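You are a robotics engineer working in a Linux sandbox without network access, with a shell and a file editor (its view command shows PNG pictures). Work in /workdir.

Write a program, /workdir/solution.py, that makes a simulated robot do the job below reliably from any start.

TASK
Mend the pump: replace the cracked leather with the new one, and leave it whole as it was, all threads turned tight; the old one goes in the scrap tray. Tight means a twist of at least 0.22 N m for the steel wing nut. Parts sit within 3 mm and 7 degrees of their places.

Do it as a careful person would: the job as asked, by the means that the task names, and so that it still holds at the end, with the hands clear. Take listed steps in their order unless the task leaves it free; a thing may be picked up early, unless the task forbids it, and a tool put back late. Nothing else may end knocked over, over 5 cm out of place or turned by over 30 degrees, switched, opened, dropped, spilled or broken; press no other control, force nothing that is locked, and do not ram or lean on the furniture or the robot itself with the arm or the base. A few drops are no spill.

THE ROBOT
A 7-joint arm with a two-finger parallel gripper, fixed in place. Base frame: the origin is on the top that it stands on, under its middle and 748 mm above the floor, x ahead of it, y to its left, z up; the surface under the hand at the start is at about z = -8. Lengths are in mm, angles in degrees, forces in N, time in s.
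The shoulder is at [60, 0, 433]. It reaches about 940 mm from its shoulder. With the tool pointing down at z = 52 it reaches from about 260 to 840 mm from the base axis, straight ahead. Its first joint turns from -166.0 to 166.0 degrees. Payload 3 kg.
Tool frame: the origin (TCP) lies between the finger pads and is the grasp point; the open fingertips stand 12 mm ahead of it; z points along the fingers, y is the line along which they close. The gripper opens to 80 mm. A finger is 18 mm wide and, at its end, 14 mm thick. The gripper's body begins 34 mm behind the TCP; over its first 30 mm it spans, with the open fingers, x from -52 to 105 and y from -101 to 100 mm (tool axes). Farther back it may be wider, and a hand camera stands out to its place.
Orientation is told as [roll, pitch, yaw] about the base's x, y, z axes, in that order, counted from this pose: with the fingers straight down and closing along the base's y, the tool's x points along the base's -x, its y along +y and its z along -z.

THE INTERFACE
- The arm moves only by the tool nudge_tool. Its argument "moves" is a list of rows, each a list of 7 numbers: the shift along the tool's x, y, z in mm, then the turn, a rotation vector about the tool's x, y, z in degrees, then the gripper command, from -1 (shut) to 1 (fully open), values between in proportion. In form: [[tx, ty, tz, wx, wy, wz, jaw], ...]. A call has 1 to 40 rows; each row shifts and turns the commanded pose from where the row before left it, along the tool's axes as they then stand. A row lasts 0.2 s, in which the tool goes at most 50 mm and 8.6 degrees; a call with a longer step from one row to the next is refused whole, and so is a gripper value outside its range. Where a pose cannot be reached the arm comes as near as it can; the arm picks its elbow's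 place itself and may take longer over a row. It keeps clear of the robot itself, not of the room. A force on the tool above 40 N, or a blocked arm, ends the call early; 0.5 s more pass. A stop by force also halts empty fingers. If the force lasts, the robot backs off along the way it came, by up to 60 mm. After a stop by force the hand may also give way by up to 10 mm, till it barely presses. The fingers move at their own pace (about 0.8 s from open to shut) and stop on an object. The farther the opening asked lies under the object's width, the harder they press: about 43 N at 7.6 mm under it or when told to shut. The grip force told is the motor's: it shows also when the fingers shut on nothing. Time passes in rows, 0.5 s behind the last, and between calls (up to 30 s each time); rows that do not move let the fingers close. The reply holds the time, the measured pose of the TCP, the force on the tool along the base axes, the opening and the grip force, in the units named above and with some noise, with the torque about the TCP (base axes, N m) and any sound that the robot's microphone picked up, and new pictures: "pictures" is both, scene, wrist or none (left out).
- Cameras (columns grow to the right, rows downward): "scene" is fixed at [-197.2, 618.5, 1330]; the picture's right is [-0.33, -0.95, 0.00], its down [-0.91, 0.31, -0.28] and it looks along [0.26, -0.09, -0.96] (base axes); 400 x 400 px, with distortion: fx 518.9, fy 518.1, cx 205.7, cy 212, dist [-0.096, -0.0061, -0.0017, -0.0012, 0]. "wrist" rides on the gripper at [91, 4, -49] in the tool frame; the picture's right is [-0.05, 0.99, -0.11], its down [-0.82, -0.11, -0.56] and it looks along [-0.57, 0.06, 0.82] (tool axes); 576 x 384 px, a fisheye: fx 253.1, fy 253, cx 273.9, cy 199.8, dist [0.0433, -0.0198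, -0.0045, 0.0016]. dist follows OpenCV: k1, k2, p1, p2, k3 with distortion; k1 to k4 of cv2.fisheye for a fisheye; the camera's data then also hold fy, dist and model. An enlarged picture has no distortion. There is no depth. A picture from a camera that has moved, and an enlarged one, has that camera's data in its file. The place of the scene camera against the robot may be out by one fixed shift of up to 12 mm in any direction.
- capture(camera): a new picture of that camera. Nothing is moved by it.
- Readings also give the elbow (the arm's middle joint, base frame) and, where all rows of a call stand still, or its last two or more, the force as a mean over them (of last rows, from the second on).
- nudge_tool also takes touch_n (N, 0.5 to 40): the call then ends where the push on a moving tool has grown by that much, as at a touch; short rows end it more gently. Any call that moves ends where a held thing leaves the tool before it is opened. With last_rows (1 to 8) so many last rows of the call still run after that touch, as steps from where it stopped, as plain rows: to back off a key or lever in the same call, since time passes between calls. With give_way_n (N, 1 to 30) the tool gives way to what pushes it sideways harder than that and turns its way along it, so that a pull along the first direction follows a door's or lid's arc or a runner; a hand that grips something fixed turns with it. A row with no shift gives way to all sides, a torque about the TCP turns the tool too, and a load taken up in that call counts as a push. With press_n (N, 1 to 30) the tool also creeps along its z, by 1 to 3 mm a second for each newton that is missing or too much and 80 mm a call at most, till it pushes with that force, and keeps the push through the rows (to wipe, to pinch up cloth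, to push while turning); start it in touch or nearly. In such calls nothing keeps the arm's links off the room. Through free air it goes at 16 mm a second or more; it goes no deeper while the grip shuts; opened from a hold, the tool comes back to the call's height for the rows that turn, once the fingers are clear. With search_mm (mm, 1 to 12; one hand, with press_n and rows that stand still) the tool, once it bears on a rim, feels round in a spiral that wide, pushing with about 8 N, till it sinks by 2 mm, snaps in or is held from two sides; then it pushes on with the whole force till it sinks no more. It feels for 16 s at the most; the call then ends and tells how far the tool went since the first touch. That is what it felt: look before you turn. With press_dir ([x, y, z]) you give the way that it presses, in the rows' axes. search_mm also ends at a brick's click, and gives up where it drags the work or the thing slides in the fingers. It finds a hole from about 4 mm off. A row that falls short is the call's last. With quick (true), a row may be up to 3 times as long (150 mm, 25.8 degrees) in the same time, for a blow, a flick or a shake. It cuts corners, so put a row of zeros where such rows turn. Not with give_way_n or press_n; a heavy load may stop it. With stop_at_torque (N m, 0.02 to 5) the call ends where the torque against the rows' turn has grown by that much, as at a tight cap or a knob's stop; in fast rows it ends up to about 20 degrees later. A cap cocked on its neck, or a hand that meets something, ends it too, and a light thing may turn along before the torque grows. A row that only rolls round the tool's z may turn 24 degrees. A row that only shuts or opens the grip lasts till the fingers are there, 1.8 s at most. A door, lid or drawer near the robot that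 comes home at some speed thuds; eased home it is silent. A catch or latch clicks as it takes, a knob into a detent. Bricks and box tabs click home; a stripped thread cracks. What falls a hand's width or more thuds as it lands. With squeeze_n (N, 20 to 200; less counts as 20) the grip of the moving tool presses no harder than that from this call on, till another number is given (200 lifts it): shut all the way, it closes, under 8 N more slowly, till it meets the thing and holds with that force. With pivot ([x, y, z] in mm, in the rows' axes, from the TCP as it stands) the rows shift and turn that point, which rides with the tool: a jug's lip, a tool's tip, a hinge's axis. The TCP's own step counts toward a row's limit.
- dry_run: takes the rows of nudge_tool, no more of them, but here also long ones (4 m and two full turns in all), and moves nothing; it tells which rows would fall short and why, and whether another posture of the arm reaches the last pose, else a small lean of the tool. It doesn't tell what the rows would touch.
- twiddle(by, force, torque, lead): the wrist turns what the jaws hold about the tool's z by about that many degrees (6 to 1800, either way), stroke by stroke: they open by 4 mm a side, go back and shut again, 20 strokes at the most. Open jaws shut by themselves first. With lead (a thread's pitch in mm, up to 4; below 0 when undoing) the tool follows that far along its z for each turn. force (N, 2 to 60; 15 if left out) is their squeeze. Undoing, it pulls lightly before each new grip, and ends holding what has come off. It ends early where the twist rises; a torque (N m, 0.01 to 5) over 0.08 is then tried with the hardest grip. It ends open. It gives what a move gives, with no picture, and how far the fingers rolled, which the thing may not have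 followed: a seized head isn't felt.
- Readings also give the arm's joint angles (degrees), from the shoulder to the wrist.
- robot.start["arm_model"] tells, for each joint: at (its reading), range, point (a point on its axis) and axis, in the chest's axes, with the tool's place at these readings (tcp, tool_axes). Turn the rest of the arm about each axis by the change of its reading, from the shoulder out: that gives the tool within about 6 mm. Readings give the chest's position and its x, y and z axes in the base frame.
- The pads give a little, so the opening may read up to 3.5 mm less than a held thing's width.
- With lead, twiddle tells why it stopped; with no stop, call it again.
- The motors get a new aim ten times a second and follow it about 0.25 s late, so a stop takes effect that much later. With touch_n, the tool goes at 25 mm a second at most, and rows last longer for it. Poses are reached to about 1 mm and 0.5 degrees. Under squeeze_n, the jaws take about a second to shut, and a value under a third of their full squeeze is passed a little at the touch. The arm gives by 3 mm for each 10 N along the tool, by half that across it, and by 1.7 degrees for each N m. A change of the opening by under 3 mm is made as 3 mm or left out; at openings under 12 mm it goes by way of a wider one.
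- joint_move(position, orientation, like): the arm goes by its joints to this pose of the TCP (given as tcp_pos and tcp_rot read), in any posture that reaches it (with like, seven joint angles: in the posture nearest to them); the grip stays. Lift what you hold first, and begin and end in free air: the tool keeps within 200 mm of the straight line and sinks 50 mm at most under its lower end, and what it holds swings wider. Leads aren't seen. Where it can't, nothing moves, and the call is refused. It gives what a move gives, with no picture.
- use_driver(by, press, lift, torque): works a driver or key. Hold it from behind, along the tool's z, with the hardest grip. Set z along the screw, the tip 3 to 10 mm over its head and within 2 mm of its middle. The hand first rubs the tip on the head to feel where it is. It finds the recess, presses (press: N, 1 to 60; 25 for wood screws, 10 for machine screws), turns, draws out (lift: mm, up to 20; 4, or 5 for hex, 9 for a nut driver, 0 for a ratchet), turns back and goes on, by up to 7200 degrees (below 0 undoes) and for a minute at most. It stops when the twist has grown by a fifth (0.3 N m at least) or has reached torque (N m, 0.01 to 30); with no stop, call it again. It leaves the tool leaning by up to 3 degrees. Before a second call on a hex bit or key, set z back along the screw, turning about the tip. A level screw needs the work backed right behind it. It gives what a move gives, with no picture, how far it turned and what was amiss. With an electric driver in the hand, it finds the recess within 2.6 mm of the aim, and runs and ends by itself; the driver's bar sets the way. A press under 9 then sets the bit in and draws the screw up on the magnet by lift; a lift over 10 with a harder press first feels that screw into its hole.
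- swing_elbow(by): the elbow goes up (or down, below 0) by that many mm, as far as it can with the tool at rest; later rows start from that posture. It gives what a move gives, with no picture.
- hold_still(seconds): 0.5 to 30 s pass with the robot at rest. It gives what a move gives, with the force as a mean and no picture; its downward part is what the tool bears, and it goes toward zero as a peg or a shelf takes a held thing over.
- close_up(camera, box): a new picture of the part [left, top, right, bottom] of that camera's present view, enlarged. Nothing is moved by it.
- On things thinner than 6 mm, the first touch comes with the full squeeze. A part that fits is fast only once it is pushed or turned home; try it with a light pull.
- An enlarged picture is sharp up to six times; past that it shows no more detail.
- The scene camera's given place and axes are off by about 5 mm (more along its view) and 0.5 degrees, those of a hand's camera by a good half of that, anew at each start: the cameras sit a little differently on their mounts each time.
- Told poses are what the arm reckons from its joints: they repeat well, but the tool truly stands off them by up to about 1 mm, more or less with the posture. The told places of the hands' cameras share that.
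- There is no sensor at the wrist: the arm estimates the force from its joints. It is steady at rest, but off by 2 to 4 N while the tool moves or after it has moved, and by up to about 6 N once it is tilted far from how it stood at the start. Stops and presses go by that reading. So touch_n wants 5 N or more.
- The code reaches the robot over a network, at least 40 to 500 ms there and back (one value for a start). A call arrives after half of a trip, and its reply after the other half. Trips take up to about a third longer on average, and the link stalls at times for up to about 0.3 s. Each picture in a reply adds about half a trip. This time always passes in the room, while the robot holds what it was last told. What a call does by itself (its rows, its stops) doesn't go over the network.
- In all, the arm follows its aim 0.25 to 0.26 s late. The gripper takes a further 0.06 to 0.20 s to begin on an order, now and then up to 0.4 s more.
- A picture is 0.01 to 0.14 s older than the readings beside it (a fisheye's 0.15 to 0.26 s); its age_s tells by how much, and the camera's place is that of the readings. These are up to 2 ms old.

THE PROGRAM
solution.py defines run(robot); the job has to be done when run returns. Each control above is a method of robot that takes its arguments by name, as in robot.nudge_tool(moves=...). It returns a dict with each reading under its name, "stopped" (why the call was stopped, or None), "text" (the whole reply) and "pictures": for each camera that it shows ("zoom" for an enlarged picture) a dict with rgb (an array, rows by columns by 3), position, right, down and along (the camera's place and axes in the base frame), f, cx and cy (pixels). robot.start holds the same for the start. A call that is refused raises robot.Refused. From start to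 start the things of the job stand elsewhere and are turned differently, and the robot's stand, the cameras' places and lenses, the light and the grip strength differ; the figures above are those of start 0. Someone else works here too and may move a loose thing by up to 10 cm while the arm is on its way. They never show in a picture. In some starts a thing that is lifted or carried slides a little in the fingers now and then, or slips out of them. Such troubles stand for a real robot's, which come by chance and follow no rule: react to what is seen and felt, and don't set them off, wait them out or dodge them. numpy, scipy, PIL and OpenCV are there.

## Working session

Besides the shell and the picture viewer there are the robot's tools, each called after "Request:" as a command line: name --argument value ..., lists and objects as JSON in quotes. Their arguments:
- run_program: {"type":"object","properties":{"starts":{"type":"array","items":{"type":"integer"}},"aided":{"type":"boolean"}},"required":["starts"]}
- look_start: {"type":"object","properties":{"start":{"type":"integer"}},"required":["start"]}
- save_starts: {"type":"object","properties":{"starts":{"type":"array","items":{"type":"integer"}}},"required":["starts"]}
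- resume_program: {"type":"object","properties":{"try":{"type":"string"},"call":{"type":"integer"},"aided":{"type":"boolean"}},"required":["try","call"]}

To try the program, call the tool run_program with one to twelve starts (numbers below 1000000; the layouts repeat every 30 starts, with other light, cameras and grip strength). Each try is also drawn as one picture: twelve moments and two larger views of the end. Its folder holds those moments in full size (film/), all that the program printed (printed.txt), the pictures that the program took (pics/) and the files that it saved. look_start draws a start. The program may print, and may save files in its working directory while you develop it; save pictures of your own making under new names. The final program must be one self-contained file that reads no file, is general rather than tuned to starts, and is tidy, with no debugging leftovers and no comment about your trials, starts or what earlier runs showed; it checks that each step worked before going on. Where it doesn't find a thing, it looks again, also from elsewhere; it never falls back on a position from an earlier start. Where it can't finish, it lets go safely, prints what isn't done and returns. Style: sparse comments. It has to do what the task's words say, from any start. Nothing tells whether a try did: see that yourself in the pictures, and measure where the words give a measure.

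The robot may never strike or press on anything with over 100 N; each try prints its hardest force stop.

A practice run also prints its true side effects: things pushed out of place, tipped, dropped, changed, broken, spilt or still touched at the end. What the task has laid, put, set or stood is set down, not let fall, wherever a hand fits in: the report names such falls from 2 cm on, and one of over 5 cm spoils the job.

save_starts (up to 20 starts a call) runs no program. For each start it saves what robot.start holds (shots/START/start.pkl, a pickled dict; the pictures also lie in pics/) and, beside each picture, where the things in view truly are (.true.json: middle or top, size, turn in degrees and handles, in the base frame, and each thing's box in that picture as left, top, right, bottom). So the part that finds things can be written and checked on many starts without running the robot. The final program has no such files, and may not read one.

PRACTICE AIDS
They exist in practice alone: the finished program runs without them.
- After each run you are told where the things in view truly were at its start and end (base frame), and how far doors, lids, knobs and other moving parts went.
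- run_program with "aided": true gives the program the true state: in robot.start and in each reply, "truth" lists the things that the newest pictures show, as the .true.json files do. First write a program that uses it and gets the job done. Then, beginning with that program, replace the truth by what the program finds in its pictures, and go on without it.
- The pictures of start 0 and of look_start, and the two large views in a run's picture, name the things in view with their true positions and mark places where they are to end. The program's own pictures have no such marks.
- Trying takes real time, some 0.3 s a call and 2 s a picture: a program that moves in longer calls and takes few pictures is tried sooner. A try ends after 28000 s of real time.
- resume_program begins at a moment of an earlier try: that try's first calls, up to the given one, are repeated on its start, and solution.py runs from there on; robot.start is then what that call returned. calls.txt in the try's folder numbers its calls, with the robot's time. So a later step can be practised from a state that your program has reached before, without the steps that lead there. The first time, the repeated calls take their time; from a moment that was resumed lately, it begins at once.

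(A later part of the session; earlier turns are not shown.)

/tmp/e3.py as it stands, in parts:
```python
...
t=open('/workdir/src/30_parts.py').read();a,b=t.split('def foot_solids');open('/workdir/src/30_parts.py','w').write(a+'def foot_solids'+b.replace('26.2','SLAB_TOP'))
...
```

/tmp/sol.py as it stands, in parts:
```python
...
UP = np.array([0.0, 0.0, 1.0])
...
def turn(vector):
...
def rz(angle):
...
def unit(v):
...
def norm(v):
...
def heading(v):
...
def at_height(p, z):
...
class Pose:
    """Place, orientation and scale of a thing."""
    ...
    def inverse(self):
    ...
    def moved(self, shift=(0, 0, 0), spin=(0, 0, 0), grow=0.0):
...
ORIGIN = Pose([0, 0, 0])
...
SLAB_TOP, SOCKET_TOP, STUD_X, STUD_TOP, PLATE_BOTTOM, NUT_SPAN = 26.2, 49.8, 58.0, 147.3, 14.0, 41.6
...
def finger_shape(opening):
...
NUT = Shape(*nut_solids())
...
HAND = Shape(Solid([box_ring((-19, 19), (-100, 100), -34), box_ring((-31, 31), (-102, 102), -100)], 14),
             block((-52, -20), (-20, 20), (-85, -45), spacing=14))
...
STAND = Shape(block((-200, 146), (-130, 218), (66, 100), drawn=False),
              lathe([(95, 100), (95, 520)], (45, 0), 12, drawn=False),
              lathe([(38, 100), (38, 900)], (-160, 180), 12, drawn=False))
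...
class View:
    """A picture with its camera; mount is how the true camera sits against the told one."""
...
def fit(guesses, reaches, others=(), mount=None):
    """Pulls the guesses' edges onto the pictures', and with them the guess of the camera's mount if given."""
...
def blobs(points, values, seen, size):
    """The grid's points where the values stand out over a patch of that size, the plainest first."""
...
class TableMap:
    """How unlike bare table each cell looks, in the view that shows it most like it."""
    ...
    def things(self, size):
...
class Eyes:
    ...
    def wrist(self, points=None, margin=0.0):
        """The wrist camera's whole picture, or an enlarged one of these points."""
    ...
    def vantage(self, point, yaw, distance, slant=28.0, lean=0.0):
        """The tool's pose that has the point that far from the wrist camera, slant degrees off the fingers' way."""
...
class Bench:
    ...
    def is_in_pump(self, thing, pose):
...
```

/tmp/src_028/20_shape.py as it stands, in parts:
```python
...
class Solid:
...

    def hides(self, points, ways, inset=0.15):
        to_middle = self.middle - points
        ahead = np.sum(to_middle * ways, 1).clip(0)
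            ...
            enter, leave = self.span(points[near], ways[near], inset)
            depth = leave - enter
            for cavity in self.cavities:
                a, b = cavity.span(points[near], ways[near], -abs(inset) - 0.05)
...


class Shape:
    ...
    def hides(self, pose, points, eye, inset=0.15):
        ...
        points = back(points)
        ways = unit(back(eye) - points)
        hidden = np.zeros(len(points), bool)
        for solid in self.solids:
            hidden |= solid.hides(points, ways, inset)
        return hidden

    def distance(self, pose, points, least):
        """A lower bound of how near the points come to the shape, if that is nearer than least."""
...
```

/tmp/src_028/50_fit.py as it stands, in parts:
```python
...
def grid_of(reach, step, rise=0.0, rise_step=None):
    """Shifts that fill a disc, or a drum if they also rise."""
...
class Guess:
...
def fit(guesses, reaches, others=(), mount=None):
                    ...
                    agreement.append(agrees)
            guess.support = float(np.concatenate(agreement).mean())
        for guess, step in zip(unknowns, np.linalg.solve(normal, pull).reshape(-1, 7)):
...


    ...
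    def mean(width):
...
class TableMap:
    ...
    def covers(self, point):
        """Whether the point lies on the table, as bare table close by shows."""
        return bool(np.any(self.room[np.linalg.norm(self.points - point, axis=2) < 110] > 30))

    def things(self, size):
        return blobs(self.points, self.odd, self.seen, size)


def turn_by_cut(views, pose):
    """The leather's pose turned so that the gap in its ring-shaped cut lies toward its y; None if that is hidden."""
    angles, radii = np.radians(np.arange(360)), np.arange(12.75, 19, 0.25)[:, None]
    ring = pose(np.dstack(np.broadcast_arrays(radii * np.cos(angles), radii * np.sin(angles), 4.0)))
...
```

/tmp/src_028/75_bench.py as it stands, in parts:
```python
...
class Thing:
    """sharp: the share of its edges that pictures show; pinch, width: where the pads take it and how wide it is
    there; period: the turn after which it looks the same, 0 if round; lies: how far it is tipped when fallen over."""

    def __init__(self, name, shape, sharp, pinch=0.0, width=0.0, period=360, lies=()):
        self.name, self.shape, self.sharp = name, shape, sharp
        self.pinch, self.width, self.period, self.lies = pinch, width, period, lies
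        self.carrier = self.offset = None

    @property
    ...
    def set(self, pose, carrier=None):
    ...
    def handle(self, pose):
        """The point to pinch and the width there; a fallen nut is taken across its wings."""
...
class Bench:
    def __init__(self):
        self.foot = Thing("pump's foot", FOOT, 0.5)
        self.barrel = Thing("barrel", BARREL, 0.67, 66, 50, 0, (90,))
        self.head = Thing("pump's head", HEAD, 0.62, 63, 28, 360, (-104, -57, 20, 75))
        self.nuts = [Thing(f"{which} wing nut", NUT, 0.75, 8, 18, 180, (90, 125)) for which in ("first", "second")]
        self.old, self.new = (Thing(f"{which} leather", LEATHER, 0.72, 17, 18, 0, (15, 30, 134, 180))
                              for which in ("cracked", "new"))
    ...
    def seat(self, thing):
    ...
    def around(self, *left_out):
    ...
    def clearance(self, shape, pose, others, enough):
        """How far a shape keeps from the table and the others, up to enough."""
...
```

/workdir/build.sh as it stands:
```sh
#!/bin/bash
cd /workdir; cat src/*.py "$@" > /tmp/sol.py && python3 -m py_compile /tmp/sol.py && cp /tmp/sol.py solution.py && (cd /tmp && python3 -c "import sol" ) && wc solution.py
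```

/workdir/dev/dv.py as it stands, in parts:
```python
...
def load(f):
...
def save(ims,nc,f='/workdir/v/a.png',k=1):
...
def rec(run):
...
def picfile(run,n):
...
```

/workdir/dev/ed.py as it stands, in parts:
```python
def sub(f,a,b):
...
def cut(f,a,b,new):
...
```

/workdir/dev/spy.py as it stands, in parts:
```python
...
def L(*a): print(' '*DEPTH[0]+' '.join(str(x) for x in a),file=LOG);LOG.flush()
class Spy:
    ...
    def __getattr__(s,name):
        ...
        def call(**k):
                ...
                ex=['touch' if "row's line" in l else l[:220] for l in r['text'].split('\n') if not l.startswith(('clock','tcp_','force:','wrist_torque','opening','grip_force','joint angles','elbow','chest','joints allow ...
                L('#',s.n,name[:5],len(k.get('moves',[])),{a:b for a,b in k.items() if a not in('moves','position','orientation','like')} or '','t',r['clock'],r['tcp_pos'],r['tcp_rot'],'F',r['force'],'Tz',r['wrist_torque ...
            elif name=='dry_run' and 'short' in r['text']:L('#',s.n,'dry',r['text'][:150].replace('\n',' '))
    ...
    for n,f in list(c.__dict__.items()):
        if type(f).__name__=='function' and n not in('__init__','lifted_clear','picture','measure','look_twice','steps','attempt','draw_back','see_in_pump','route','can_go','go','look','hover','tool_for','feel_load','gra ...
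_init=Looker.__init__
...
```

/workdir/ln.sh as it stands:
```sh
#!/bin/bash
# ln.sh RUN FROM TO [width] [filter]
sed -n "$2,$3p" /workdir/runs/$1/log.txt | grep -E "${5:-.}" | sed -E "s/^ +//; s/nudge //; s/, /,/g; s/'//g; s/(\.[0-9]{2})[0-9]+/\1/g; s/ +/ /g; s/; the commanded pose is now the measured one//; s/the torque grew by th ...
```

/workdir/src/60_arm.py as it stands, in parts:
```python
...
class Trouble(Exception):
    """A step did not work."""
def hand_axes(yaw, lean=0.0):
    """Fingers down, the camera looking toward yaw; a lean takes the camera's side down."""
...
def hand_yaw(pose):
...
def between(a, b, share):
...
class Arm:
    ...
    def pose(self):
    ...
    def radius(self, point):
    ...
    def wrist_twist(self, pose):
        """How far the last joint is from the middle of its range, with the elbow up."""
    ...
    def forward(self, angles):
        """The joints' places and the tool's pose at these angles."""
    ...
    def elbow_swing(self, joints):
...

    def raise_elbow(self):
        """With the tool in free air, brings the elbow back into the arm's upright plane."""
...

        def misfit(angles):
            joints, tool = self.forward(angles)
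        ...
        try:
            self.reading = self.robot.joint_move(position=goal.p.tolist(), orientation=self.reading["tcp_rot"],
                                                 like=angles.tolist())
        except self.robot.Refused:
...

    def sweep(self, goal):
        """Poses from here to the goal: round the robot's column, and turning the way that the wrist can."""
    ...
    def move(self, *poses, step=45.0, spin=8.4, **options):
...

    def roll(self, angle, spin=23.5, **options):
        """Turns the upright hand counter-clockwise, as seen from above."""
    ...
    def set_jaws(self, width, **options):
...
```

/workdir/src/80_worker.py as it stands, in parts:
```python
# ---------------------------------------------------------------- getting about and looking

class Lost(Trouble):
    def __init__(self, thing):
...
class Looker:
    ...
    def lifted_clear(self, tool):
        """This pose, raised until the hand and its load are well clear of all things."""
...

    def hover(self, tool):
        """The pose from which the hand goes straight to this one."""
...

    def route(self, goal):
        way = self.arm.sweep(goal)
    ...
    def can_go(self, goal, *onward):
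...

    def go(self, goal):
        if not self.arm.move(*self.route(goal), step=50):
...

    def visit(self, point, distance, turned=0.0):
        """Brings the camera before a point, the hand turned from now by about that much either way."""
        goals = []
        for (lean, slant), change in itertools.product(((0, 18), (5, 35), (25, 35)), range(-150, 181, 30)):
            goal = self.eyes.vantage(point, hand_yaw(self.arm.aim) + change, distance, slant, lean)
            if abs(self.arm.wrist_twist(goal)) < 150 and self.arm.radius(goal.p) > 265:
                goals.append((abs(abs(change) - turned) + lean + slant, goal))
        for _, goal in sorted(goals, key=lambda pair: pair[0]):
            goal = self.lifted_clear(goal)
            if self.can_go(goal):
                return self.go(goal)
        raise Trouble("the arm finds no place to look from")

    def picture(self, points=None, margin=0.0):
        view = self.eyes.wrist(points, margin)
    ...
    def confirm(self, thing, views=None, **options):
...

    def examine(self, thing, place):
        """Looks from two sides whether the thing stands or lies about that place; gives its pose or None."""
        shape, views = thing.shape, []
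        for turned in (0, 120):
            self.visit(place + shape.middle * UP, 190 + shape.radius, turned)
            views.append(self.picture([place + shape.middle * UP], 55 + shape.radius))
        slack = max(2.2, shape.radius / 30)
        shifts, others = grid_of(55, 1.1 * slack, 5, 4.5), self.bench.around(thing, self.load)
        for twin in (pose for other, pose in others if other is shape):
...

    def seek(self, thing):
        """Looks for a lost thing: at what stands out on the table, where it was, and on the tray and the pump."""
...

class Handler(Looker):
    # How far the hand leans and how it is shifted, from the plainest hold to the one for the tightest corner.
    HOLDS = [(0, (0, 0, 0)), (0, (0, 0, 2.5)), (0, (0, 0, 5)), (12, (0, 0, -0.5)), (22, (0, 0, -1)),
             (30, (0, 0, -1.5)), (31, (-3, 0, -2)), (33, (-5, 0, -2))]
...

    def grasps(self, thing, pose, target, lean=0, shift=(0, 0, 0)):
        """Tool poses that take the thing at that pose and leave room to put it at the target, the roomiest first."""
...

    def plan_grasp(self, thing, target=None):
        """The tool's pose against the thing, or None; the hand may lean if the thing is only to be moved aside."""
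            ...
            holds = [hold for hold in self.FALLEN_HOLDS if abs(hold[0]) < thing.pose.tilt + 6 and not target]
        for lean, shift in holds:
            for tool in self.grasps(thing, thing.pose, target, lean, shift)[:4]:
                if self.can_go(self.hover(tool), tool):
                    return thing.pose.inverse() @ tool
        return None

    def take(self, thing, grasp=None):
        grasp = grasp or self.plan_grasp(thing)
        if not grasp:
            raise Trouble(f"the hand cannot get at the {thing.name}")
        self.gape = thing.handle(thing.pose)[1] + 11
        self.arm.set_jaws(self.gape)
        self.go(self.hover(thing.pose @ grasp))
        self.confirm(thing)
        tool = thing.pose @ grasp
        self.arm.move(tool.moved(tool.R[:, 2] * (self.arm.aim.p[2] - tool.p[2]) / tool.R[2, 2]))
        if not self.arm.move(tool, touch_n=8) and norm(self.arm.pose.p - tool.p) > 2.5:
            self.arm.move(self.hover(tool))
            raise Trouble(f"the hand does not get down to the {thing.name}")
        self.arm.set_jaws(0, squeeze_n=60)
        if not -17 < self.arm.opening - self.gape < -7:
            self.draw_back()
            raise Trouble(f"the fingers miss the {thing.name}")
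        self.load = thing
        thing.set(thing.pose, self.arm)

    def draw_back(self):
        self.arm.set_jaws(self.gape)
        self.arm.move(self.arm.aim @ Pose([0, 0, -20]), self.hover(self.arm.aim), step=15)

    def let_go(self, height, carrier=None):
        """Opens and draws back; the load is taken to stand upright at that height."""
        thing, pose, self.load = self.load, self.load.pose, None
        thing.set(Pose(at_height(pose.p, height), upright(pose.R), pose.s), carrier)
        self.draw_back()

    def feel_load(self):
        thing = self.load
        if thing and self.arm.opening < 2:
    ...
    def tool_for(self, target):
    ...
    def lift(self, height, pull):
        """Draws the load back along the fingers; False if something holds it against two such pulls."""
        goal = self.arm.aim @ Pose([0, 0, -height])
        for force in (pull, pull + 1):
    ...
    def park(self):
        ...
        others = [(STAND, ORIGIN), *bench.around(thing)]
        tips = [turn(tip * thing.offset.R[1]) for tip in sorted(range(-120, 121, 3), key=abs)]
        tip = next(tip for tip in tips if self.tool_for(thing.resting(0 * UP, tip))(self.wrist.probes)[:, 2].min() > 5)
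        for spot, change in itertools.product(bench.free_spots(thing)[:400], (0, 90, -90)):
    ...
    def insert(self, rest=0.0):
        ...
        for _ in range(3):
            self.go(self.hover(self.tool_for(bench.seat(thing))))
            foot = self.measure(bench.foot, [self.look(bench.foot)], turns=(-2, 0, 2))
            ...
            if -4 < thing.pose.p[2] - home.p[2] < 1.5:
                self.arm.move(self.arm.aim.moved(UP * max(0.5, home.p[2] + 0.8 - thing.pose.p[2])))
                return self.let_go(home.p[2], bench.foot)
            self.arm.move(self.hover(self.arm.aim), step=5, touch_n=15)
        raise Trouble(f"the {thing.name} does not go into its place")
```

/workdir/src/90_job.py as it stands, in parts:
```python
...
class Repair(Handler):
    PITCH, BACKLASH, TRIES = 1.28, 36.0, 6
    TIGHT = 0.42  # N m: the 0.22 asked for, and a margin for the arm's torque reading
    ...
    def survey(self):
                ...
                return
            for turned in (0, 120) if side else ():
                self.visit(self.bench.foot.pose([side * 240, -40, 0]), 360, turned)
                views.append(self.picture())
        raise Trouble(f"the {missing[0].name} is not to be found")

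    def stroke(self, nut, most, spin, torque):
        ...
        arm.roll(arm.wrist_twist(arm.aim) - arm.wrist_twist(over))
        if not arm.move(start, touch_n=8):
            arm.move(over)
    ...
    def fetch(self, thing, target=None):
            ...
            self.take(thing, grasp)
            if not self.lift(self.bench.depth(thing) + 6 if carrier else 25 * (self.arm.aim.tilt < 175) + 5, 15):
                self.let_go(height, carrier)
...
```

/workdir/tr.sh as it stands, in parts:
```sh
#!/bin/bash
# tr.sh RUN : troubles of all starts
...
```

```bash
cd /workdir/dev && cat > tmp.py <<'EOF'
from ed import *
# rays end at the eye
sub('20_shape.py','''    def hides(self, points, ways, inset=0.15):
        to_middle''','''    def hides(self, points, ways, lengths, inset):
        to_middle''')
sub('20_shape.py','''            depth = leave - enter
''','''            leave = np.minimum(leave, lengths[near])
            depth = leave - enter
''')
sub('20_shape.py','''        ways = unit(back(eye) - points)
''','''        ways, lengths = unit(back(eye) - points), np.linalg.norm(back(eye) - points, axis=1)
''')
sub('20_shape.py','solid.hides(points, ways, inset)','solid.hides(points, ways, lengths, inset)')

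cut('60_arm.py','    def raise_elbow(self):','        def misfit','''    def straighten(self, goal):
        """With the tool in free air, goes by the joints to the goal, the elbow in the arm's upright plane."""
        now = np.array(self.reading["joint angles"])
        if abs(self.elbow_swing(self.forward(now)[0])) < 30 and abs(now[4]) < 30 and norm(self.pose.p - goal.p) < 6:
            return

''')
cut('60_arm.py','''        try:
            self.reading = self.robot.joint_move''','''    def sweep''','''        orientation = Rotation.from_matrix(goal.R @ hand_axes(0)).as_euler("xyz", degrees=True)
        with contextlib.suppress(self.robot.Refused):
            self.reading = self.robot.joint_move(position=goal.p.tolist(), orientation=orientation.tolist(),
                                                 like=angles.tolist())
            self.aim = self.pose

''')
sub('60_arm.py','''    def roll(self, angle''','''    def ease_to(self, *poses):
        """Moves gently; False if a touch ends that short of the last pose."""
        return self.move(*poses, touch_n=8) or norm(self.pose.p - poses[-1].p) < 2.5

    def roll(self, angle''')

cut('75_bench.py','''    """sharp:''','''        self.carrier = self.offset = None''','''    """sharp: the share of its edges that pictures show; pinch, width: where the pads take it and how wide it is
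    there; period: the turn after which it looks the same, 0 if round; lies: how far it is tipped when fallen over;
    rights: the tip from which it stands up by itself."""

    def __init__(self, name, shape, sharp, pinch=0.0, width=0.0, period=360, lies=(), rights=0):
        self.name, self.shape, self.sharp = name, shape, sharp
        self.pinch, self.width, self.period, self.lies, self.rights = pinch, width, period, lies, rights
''')
sub('75_bench.py','66, 50, 0, (90,))','66, 50, 0, (90,), 15)')
sub('75_bench.py','(-104, -57, 20, 75))','(-104, -57, 20, 75), 15)')
sub('75_bench.py','(90, 125)) for','(90, 125), 36) for')
sub('75_bench.py','0.72, 17, 18, 0, (15, 30, 134, 180))','0.72, 18.3, 18, 0, (15, 30, 134, 180), 60)')

cut('80_worker.py','    def hover(self, tool):','    def route','''    def approach(self, tool):
        """The way to a pose: from free air straight down, and the last bit along the fingers."""
        behind = tool @ Pose([0, 0, -25])
        return self.lifted_clear(behind.moved(20 * UP)), behind, tool

''')
cut('80_worker.py','    def go(self, goal):','    def visit','''    def go(self, goal, within=6.0):
        if not self.arm.move(*self.route(goal), step=50):
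            raise Trouble("the hand was stopped on its way")
        if norm(self.arm.pose.p - goal.p) > within:
            raise Trouble("the arm does not reach")

    def rise(self, over=None):
        """Goes up into free air, over this or the present pose, and straightens the arm."""
        over = over or self.arm.aim
        out = (over.p - self.arm.shoulder) * [1, 1, 0]
        place = self.arm.shoulder + unit(out) * np.clip(norm(out), 380, 640)
        goal = Pose(at_height(place, self.bench.level + 310), hand_axes(hand_yaw(over)))
        goal = self.lifted_clear(goal)
        self.go(goal, within=150)
        self.arm.straighten(goal)

''')
cut('80_worker.py','        for lean, shift in holds:','    def let_go','''        for lean, shift in holds:
            for tool in self.grasps(thing, thing.pose, target, lean, shift)[:4]:
                over, behind, _ = self.approach(tool)
                way = [between(behind, over, share) for share in np.linspace(0, 1, 8)]
                if self.room_for_hand(thing, thing.pose, way) and self.can_go(over, behind, tool):
                    return thing.pose.inverse() @ tool
        return None

    def take(self, thing, grasp=None):
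        arm, grasp = self.arm, grasp or self.plan_grasp(thing)
        if not grasp:
            raise Trouble(f"the hand cannot get at the {thing.name}")
        self.gape = thing.handle(thing.pose)[1] + self.PLAY
        arm.set_jaws(self.gape)
        if abs(arm.wrist_twist(thing.pose @ grasp) - arm.wrist_twist(arm.aim)) > 45:
            self.rise(thing.pose @ grasp)
        self.go(self.approach(thing.pose @ grasp)[0])
        self.confirm(thing)
        over, behind, tool = self.approach(thing.pose @ grasp)
        arm.move(over)
        if not (arm.ease_to(behind) and arm.ease_to(tool)):
            arm.move(Pose(at_height(arm.aim.p, over.p[2]), over.R))
            raise Trouble(f"the hand does not get down to the {thing.name}")
        arm.set_jaws(0, squeeze_n=60)
        if not -6 < arm.opening - thing.handle(thing.pose)[1] < 4:
            self.draw_back()
            raise Trouble(f"the fingers miss the {thing.name}")
        self.load = thing
        thing.set(thing.pose, arm)

    def draw_back(self):
        """Opens just enough to get out of a socket, then wide."""
        self.arm.set_jaws(self.arm.opening + 4)
        self.arm.move(self.arm.aim @ Pose([0, 0, -4]))
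        self.arm.set_jaws(self.gape)
        self.arm.move(*self.approach(self.arm.aim)[1::-1], step=15)

''')
cut('80_worker.py','    def grasps(self','    def plan_grasp','''    def room_for_hand(self, thing, pose, tools):
        """How roomy these poses are for the hand, opened for the thing at that pose; 0 if it doesn't fit."""
        others, fingers = self.bench.around(thing), finger_shape(round(thing.handle(pose)[1] + self.PLAY))
        body = [self.bench.clearance(self.wrist, tool, others, 25) for tool in tools]
        tips = min(self.bench.clearance(fingers, tool, others, 8) for tool in tools)
        return min(*body, 14) + sum(body) / 20 + tips if min(body) > 2 and tips > 0.5 else 0

    def grasps(self, thing, pose, target, lean=0, shift=(0, 0, 0)):
        """Tool poses that take the thing at that pose and leave room to put it at the target, the roomiest first."""
        rated, yaws = [], pose.yaw + np.arange(0, 360, 180 if thing.shape is NUT else 6)
        if 8 < pose.tilt < 172:
            yaws = heading(pose.R[:, 2]) + np.array([0, 180] if lean == 0 else [180 * (lean > 0)])
        for yaw in yaws:
            R = hand_axes(yaw, lean)
            tool = Pose(thing.handle(pose)[0] + rz(yaw) @ shift - 6 * R[:, 2], R)
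            ends = [tool, target @ pose.inverse() @ tool] if target else [tool]
            twist = max(abs(self.arm.wrist_twist(end)) for end in ends)
            room = twist < 155 and self.room_for_hand(thing, pose, ends)
            stand = STAND.distance(ORIGIN, tool(self.wrist.probes), 30)
            if room and stand > -6:
                change = abs(self.arm.wrist_twist(tool) - self.arm.wrist_twist(self.arm.aim))
                rated.append((room + stand / 2 - (twist + change) / 150, tool))
        return [tool for _, tool in sorted(rated, key=lambda pair: -pair[0])]

''')
sub('80_worker.py','''class Handler(Looker):
''','''class Handler(Looker):
    PLAY = 11.0
''')
sub('80_worker.py','''        """Draws the load back along the fingers; False if something holds it against two such pulls."""
        goal = self.arm.aim @ Pose([0, 0, -height])''','''        """False if something holds the load against two such pulls."""
        goal = self.arm.aim.moved(height * UP)''')
sub('80_worker.py','self.go(self.hover(self.tool_for(bench.seat(thing))))','self.go(self.approach(self.tool_for(bench.seat(thing)))[0])')
sub('80_worker.py','self.arm.move(self.hover(self.arm.aim), step=5','self.arm.move(self.approach(self.arm.aim)[0], step=5')
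sub('80_worker.py','''                self.arm.move(self.arm.aim.moved(UP * max(0.5, home.p[2] + 0.8 - thing.pose.p[2])))
''','')
sub('80_worker.py','''        tips = [turn(tip * thing.offset.R[1]) for tip in sorted(range(-120, 121, 3), key=abs)]
''','''        across = unit(thing.offset.R[1] * [1, 1, 0])
        tips = [turn(way * tip * across) for tip in (*range(0, thing.rights + 1, 3), *thing.lies) for way in (1, -1)]
''')
sub('90_job.py','''self.bench.depth(thing) + 6 if carrier else 25 * (self.arm.aim.tilt < 175) + 5, 15)''','''self.bench.depth(thing) + 6 if carrier else 8, 15)''')
sub('90_job.py','''        if not arm.move(start, touch_n=8):''','''        if not arm.ease_to(start):''')
EOF
python3 tmp.py; grep -n "hover\|raise_elbow" ../src/*.py; sed -n '/def park/,/def insert/p' ../src/80_worker.py
```

```text
    def park(self):
        """Stands the load where it can be fetched from; as upright as a leaning hand gets it clear of the table."""
        thing, bench = self.load, self.bench
        others = [(STAND, ORIGIN), *bench.around(thing)]
        across = unit(thing.offset.R[1] * [1, 1, 0])
        tips = [turn(way * tip * across) for tip in (*range(0, thing.rights + 1, 3), *thing.lies) for way in (1, -1)]
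        tip = next(tip for tip in tips if self.tool_for(thing.resting(0 * UP, tip))(self.wrist.probes)[:, 2].min() > 5)
        for spot, change in itertools.product(bench.free_spots(thing)[:400], (0, 90, -90)):
            R = rz(self.arm.bearing(spot) - self.arm.bearing(thing.pose.p) + change) @ upright(thing.pose.R)
            target = thing.resting(spot, R @ tip)
            tool = self.tool_for(target)
            if (340 < self.arm.radius(spot) < 690 and abs(self.arm.wrist_twist(tool)) < 158
                    and (change == 0 or tool.tilt < 170)
                    and min(bench.clearance(shape, tool, others, 12) for shape in (self.wrist, WRIST_SWING)) > 4.9
                    and (thing is not bench.new or len(self.grasps(thing, thing.resting(spot, R), bench.seat(thing))) > 5)
                    and self.can_go(tool)):
                return self.set_down(target)
        raise Trouble(f"there is no room for the {thing.name}")

    def insert(self, rest=0.0):
```

```bash
cd /workdir/dev && cat >> dv.py <<'EOF'

def wide(run,calls,o=30):
    R,get=rec(run);x=get(1);v0=x.views[0];mount=v0.told.inverse()@v0.camera;br=v0.tool.inverse()@v0.told;V=[]
    for n in calls:
        v=View(load(picfile(run,n)),mount);v.tool=v.told@br.inverse();v.blockers=[(HAND,v.tool),(finger_shape(o),v.tool),(STAND,ORIGIN)];V.append(v)
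    return V
EOF
cat > tmp.py <<'EOF'
from dv import *
run='029_start19';R,get=rec(run);x=get(1);y=get(92)
T0=TableMap(x.views,x.others[0][1].p)
V=wide(run,[602,605,608])
for v in V:v.blockers+=y.others
last=np.array([26,536,-7.7]);T=TableMap(V,last)
print(T.things(42)[:6])
old=cv2.dilate(T0.odd*T0.seen,np.ones((3,3)))
new=(T.odd-old).clip(0)*T.seen
print(blobs(T.points,new,T.seen,42)[:6])
sl=np.s_[30:190,220:380]
f=lambda a:cv2.cvtColor(cv2.resize((a[sl]*630).astype(np.uint8),None,fx=2.5,fy=2.5,interpolation=0),cv2.COLOR_GRAY2RGB)
save([f(T0.odd*T0.seen),f(T.odd*T.seen),f(new),V[0].rgb[:,80:480],V[1].rgb[:,80:480],V[2].rgb[:,80:480]],3)
EOF
python3 tmp.py
```

```text
[[ -80.   300.    -7.7]
 [-125.   245.    -7.7]
 [ -25.   260.    -7.7]
 [-450.   350.    -7.7]
 [ -70.   200.    -7.7]
 [ 140.   340.    -7.7]]
[[ 225.  -525.    -7.7]
 [ 260.  -700.    -7.7]
 [-330.    70.    -7.7]
 [-410.  -105.    -7.7]
 [ 215.  -425.    -7.7]
 [ 210.  -395.    -7.7]]
```

View /workdir/v/a.png

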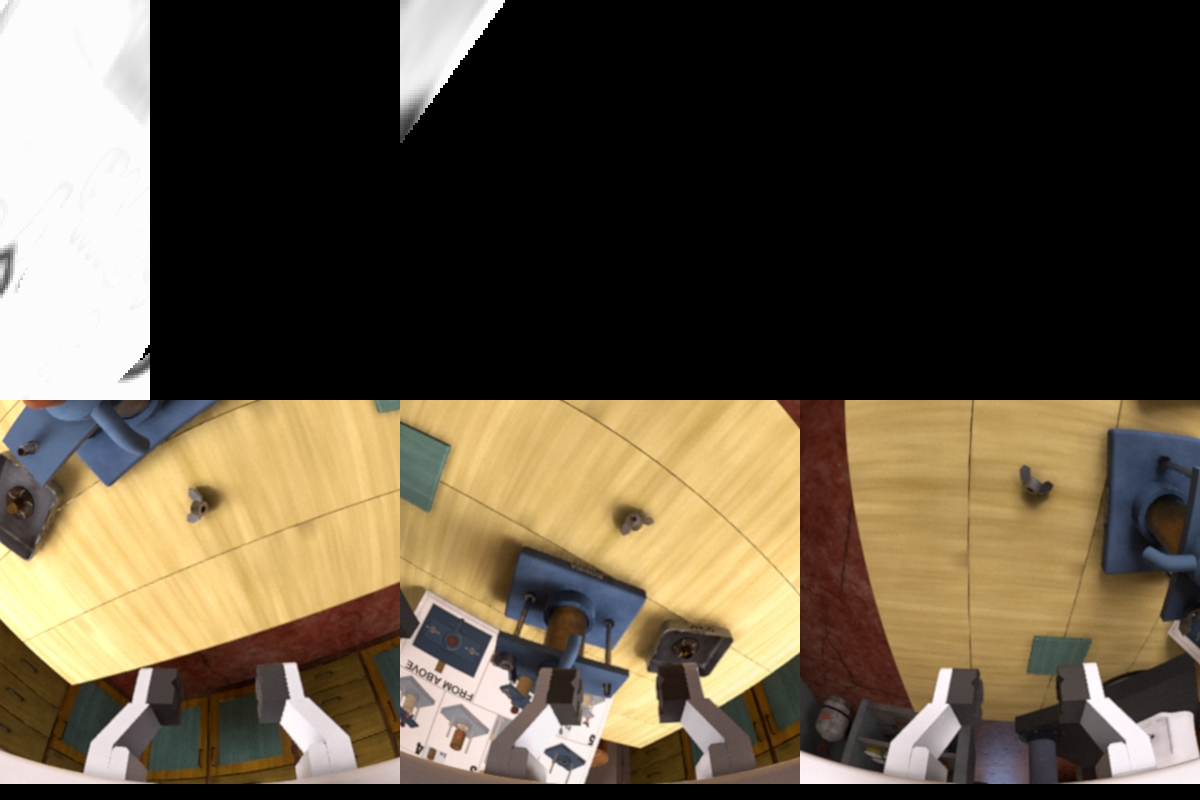

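```bash
cd /workdir/dev && sed -i 's/np.s_\[30:190,220:380\]/np.s_[220:380,30:190]/; s/^print(blobs(T.points,new,T.seen,42)\[:6\])/print([p for p in blobs(T.points,new,T.seen,42) if norm(p-last)<320 and T0.covers(p)][:6])/; s/,V\[0\].rgb\[:,80:480\],V\[1\].rgb\[:,80:480\],V\[2\].rgb\[:,80:480\]//' tmp.py && python3 tmp.py
```

```text
[[ -80.   300.    -7.7]
 [-125.   245.    -7.7]
 [ -25.   260.    -7.7]
 [-450.   350.    -7.7]
 [ -70.   200.    -7.7]
 [ 140.   340.    -7.7]]
[array([ 50. , 545. ,  -7.7]), array([-65. , 250. ,  -7.7]), array([-95. , 260. ,  -7.7]), array([135. , 340. ,  -7.7]), array([235. , 755. ,  -7.7]), array([185. , 805. ,  -7.7])]
```

View /workdir/v/a.png

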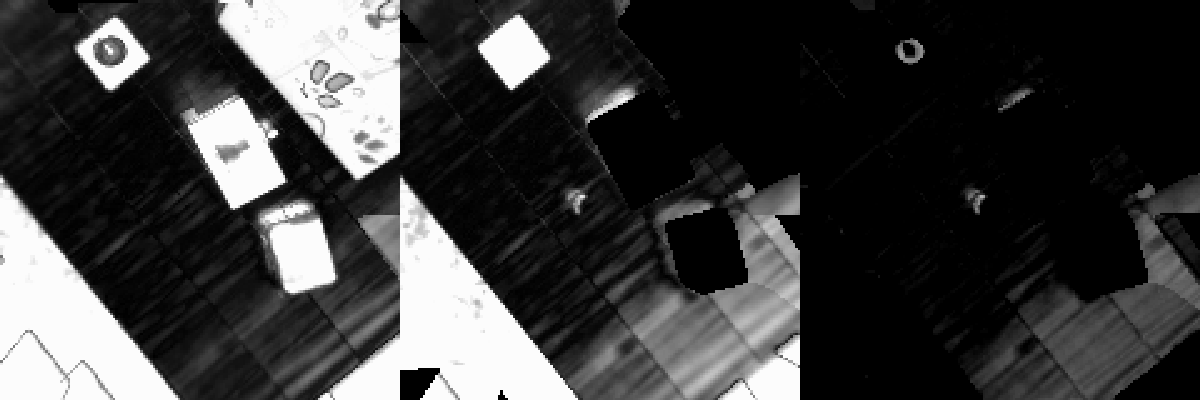

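```bash
cd /workdir/dev && cat > tmp.py <<'EOF'
from ed import *
sub('50_fit.py','''            guess.support = float(np.concatenate(agreement).mean())''','''            agreement = np.concatenate(agreement)
            guess.support = float(agreement.sum() / max(len(agreement), 60 * len(guess.views)))''')
cut('50_fit.py','    def things(self, size):','\n\ndef turn_by_cut','''    def things(self, size, before=None):
        """Where something of that size stands out; with an earlier map, something that was not there then."""
        known = cv2.dilate(before.odd * before.seen, np.ones((3, 3))) if before else 0
        return blobs(self.points, (self.odd - known).clip(0), self.seen, size)
''')
cut('80_worker.py','    def visit(self','    def picture','''    def visit(self, point, distance, turned=0.0):
        """Brings the camera before a point if it can, the hand turned from now by about that much either way."""
        goals, stances = [], ((0, 18), (5, 35), (25, 35))
        for (lean, slant), change, back in itertools.product(stances, range(-150, 181, 30), (0, 90)):
            goal = self.eyes.vantage(point, hand_yaw(self.arm.aim) + change, distance + back, slant, lean)
            if abs(self.arm.wrist_twist(goal)) < 150 and 265 < self.arm.radius(goal.p) < 800:
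                goals.append((abs(abs(change) - turned) + lean + slant + back, goal))
        goals = (self.lifted_clear(goal) for _, goal in sorted(goals, key=lambda pair: pair[0]))
        goal = next(filter(self.can_go, goals), None)
        if goal:
            self.go(goal)
        return bool(goal)

''')
cut('80_worker.py','    def examine(self','''        slack = max(2.2''','''    def examine(self, thing, place):
        """Looks from two sides whether the thing stands or lies about that place; gives its pose or None."""
        shape, middle = thing.shape, place + thing.shape.middle * UP
        views = [self.picture([middle], 55 + shape.radius) for turned in (0, 120)
                 if self.visit(middle, 190 + shape.radius, turned)]
        if not views:
            return None
''')
cut('80_worker.py','    def seek(self, thing):','\n\n# -------','''    def likely_places(self, thing):
        """Where a lost thing may be: at what is new on the table, where it was, on the other things, all round."""
        bench, last, size = self.bench, at_height(thing.pose.p, self.bench.level + 4), 1.7 * thing.shape.radius
        views = [self.picture() for turned in (0, 120, 120) if self.visit(last, 340, turned)]
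        for view in views:
            view.blockers += [(other.shape, other.pose) for other in bench.things if thing not in (other, other.carrier)]
        table = TableMap(views, last)
        ledges = [bench.foot.pose([x, y, SLAB_TOP]) for x in (-50, 50) for y in (-30, 30)]
        ledges += [bench.tray.pose([0, 0, 4]), *[bench.seat(part).p for part in (bench.new, bench.head, *bench.nuts)]]

        def nearest(places, count=None):
            places = [p for p in places if norm(p - last) < 450 and bench.table.covers(at_height(p, bench.level))]
            return sorted(places[:count], key=lambda p: norm((p - last)[:2]))

        return [*[thing.pose.p] * bool(thing.carrier), *nearest(table.things(size, bench.table), 2), last, *nearest(ledges),
                *nearest(table.things(size), 4), *nearest(last + grid_of(170, 75))]

    def seek(self, thing):
        done = []
        for place in self.likely_places(thing):
            if all(norm(place - other) > 20 for other in done):
                done.append(place)
                pose = self.examine(thing, place)
                if pose:
                    return thing.set(pose, self.bench.foot if self.bench.is_in_pump(thing, pose) else None)
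        raise Lost(thing)
''')
cut('90_job.py','''            for turned in (0, 120) if side else ():''','''        raise Trouble(f"the {missing''','''            beside = self.bench.foot.pose([side * 240, -40, 0])
            views += [self.picture() for turned in (0, 120) if side and self.visit(beside, 360, turned)]
''')
sub('90_job.py','1.28, 36.0, 6','1.28, 36.0, 8')
sub('50_fit.py','axis=2) < 110] > 30))','axis=2) < 125] > 30))')
EOF
python3 tmp.py; cat > drop.py <<'EOF'


DROP_P=0.6;DROP_ONLY=None;RNG=None;DROPS={}
_get=Spy.__getattr__
def _inject(s,name):
    call=_get(s,name)
    if name!='nudge_tool':return call
    def f(**k):
        global RNG
        if RNG is None:RNG=np.random.default_rng(int(np.asarray(s.start['pictures']['scene']['rgb']).sum())+SEED)
        m=k['moves'];t=JOB.load
        if t and len(k)==1 and len(m)>=6 and not DROPS.get(STEP[0]) and (DROP_ONLY is None or any(w in t.name for w in DROP_ONLY)) and RNG.random()<DROP_P:
            DROPS[STEP[0]]=1;i=int(RNG.integers(1,len(m)));j=min(1,(JOB.arm.opening+9)/40-1)
            L('!! DROP',t.name,'row',i,'of',len(m))
            call(moves=(m[:i]+[r[:6]+[j] for r in m[i:i+2]]))
            r=call(moves=[[0]*6+[-1]]);r['stopped']='the held thing left the tool';return r
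        return call(**k)
    return f
Spy.__getattr__=_inject
STEP=[0];_att=Repair.attempt;SEED=0
def attempt(self,step):
    STEP[0]+=1;return _att(self,step)
Repair.attempt=attempt
EOF
cd ..; sed -i "s/'hover','tool_for'/'approach','room_for_hand','likely_places','tool_for'/; s/'g',r\['grip_force'\],\*ex)/'g',r['grip_force'],*ex,'j%d,%d,%d'%tuple(r['joint angles'][i] for i in(2,4,5)))/" dev/spy.py; ./build.sh dev/spy.py dev/drop.py
```

```text
 1637  9112 82554 solution.py
```

```bash
cd /workdir && python3 - <<'EOF'
t=open('dev/drop.py').read()
t=t.replace("global RNG\n","global RNG,DROP_ONLY\n").replace("+SEED)\n","+SEED);DROP_ONLY=KINDS[RNG.integers(len(KINDS))];L('!! KINDS',DROP_ONLY)\n").replace("DROP_P=0.6;","KINDS=[['nut'],['leather','barrel'],['leather','head']];DROP_P=1;")
open('dev/drop.py','w').write(t)
EOF
./build.sh dev/spy.py dev/drop.py
```

```text
 1637  9113 82684 solution.py
```

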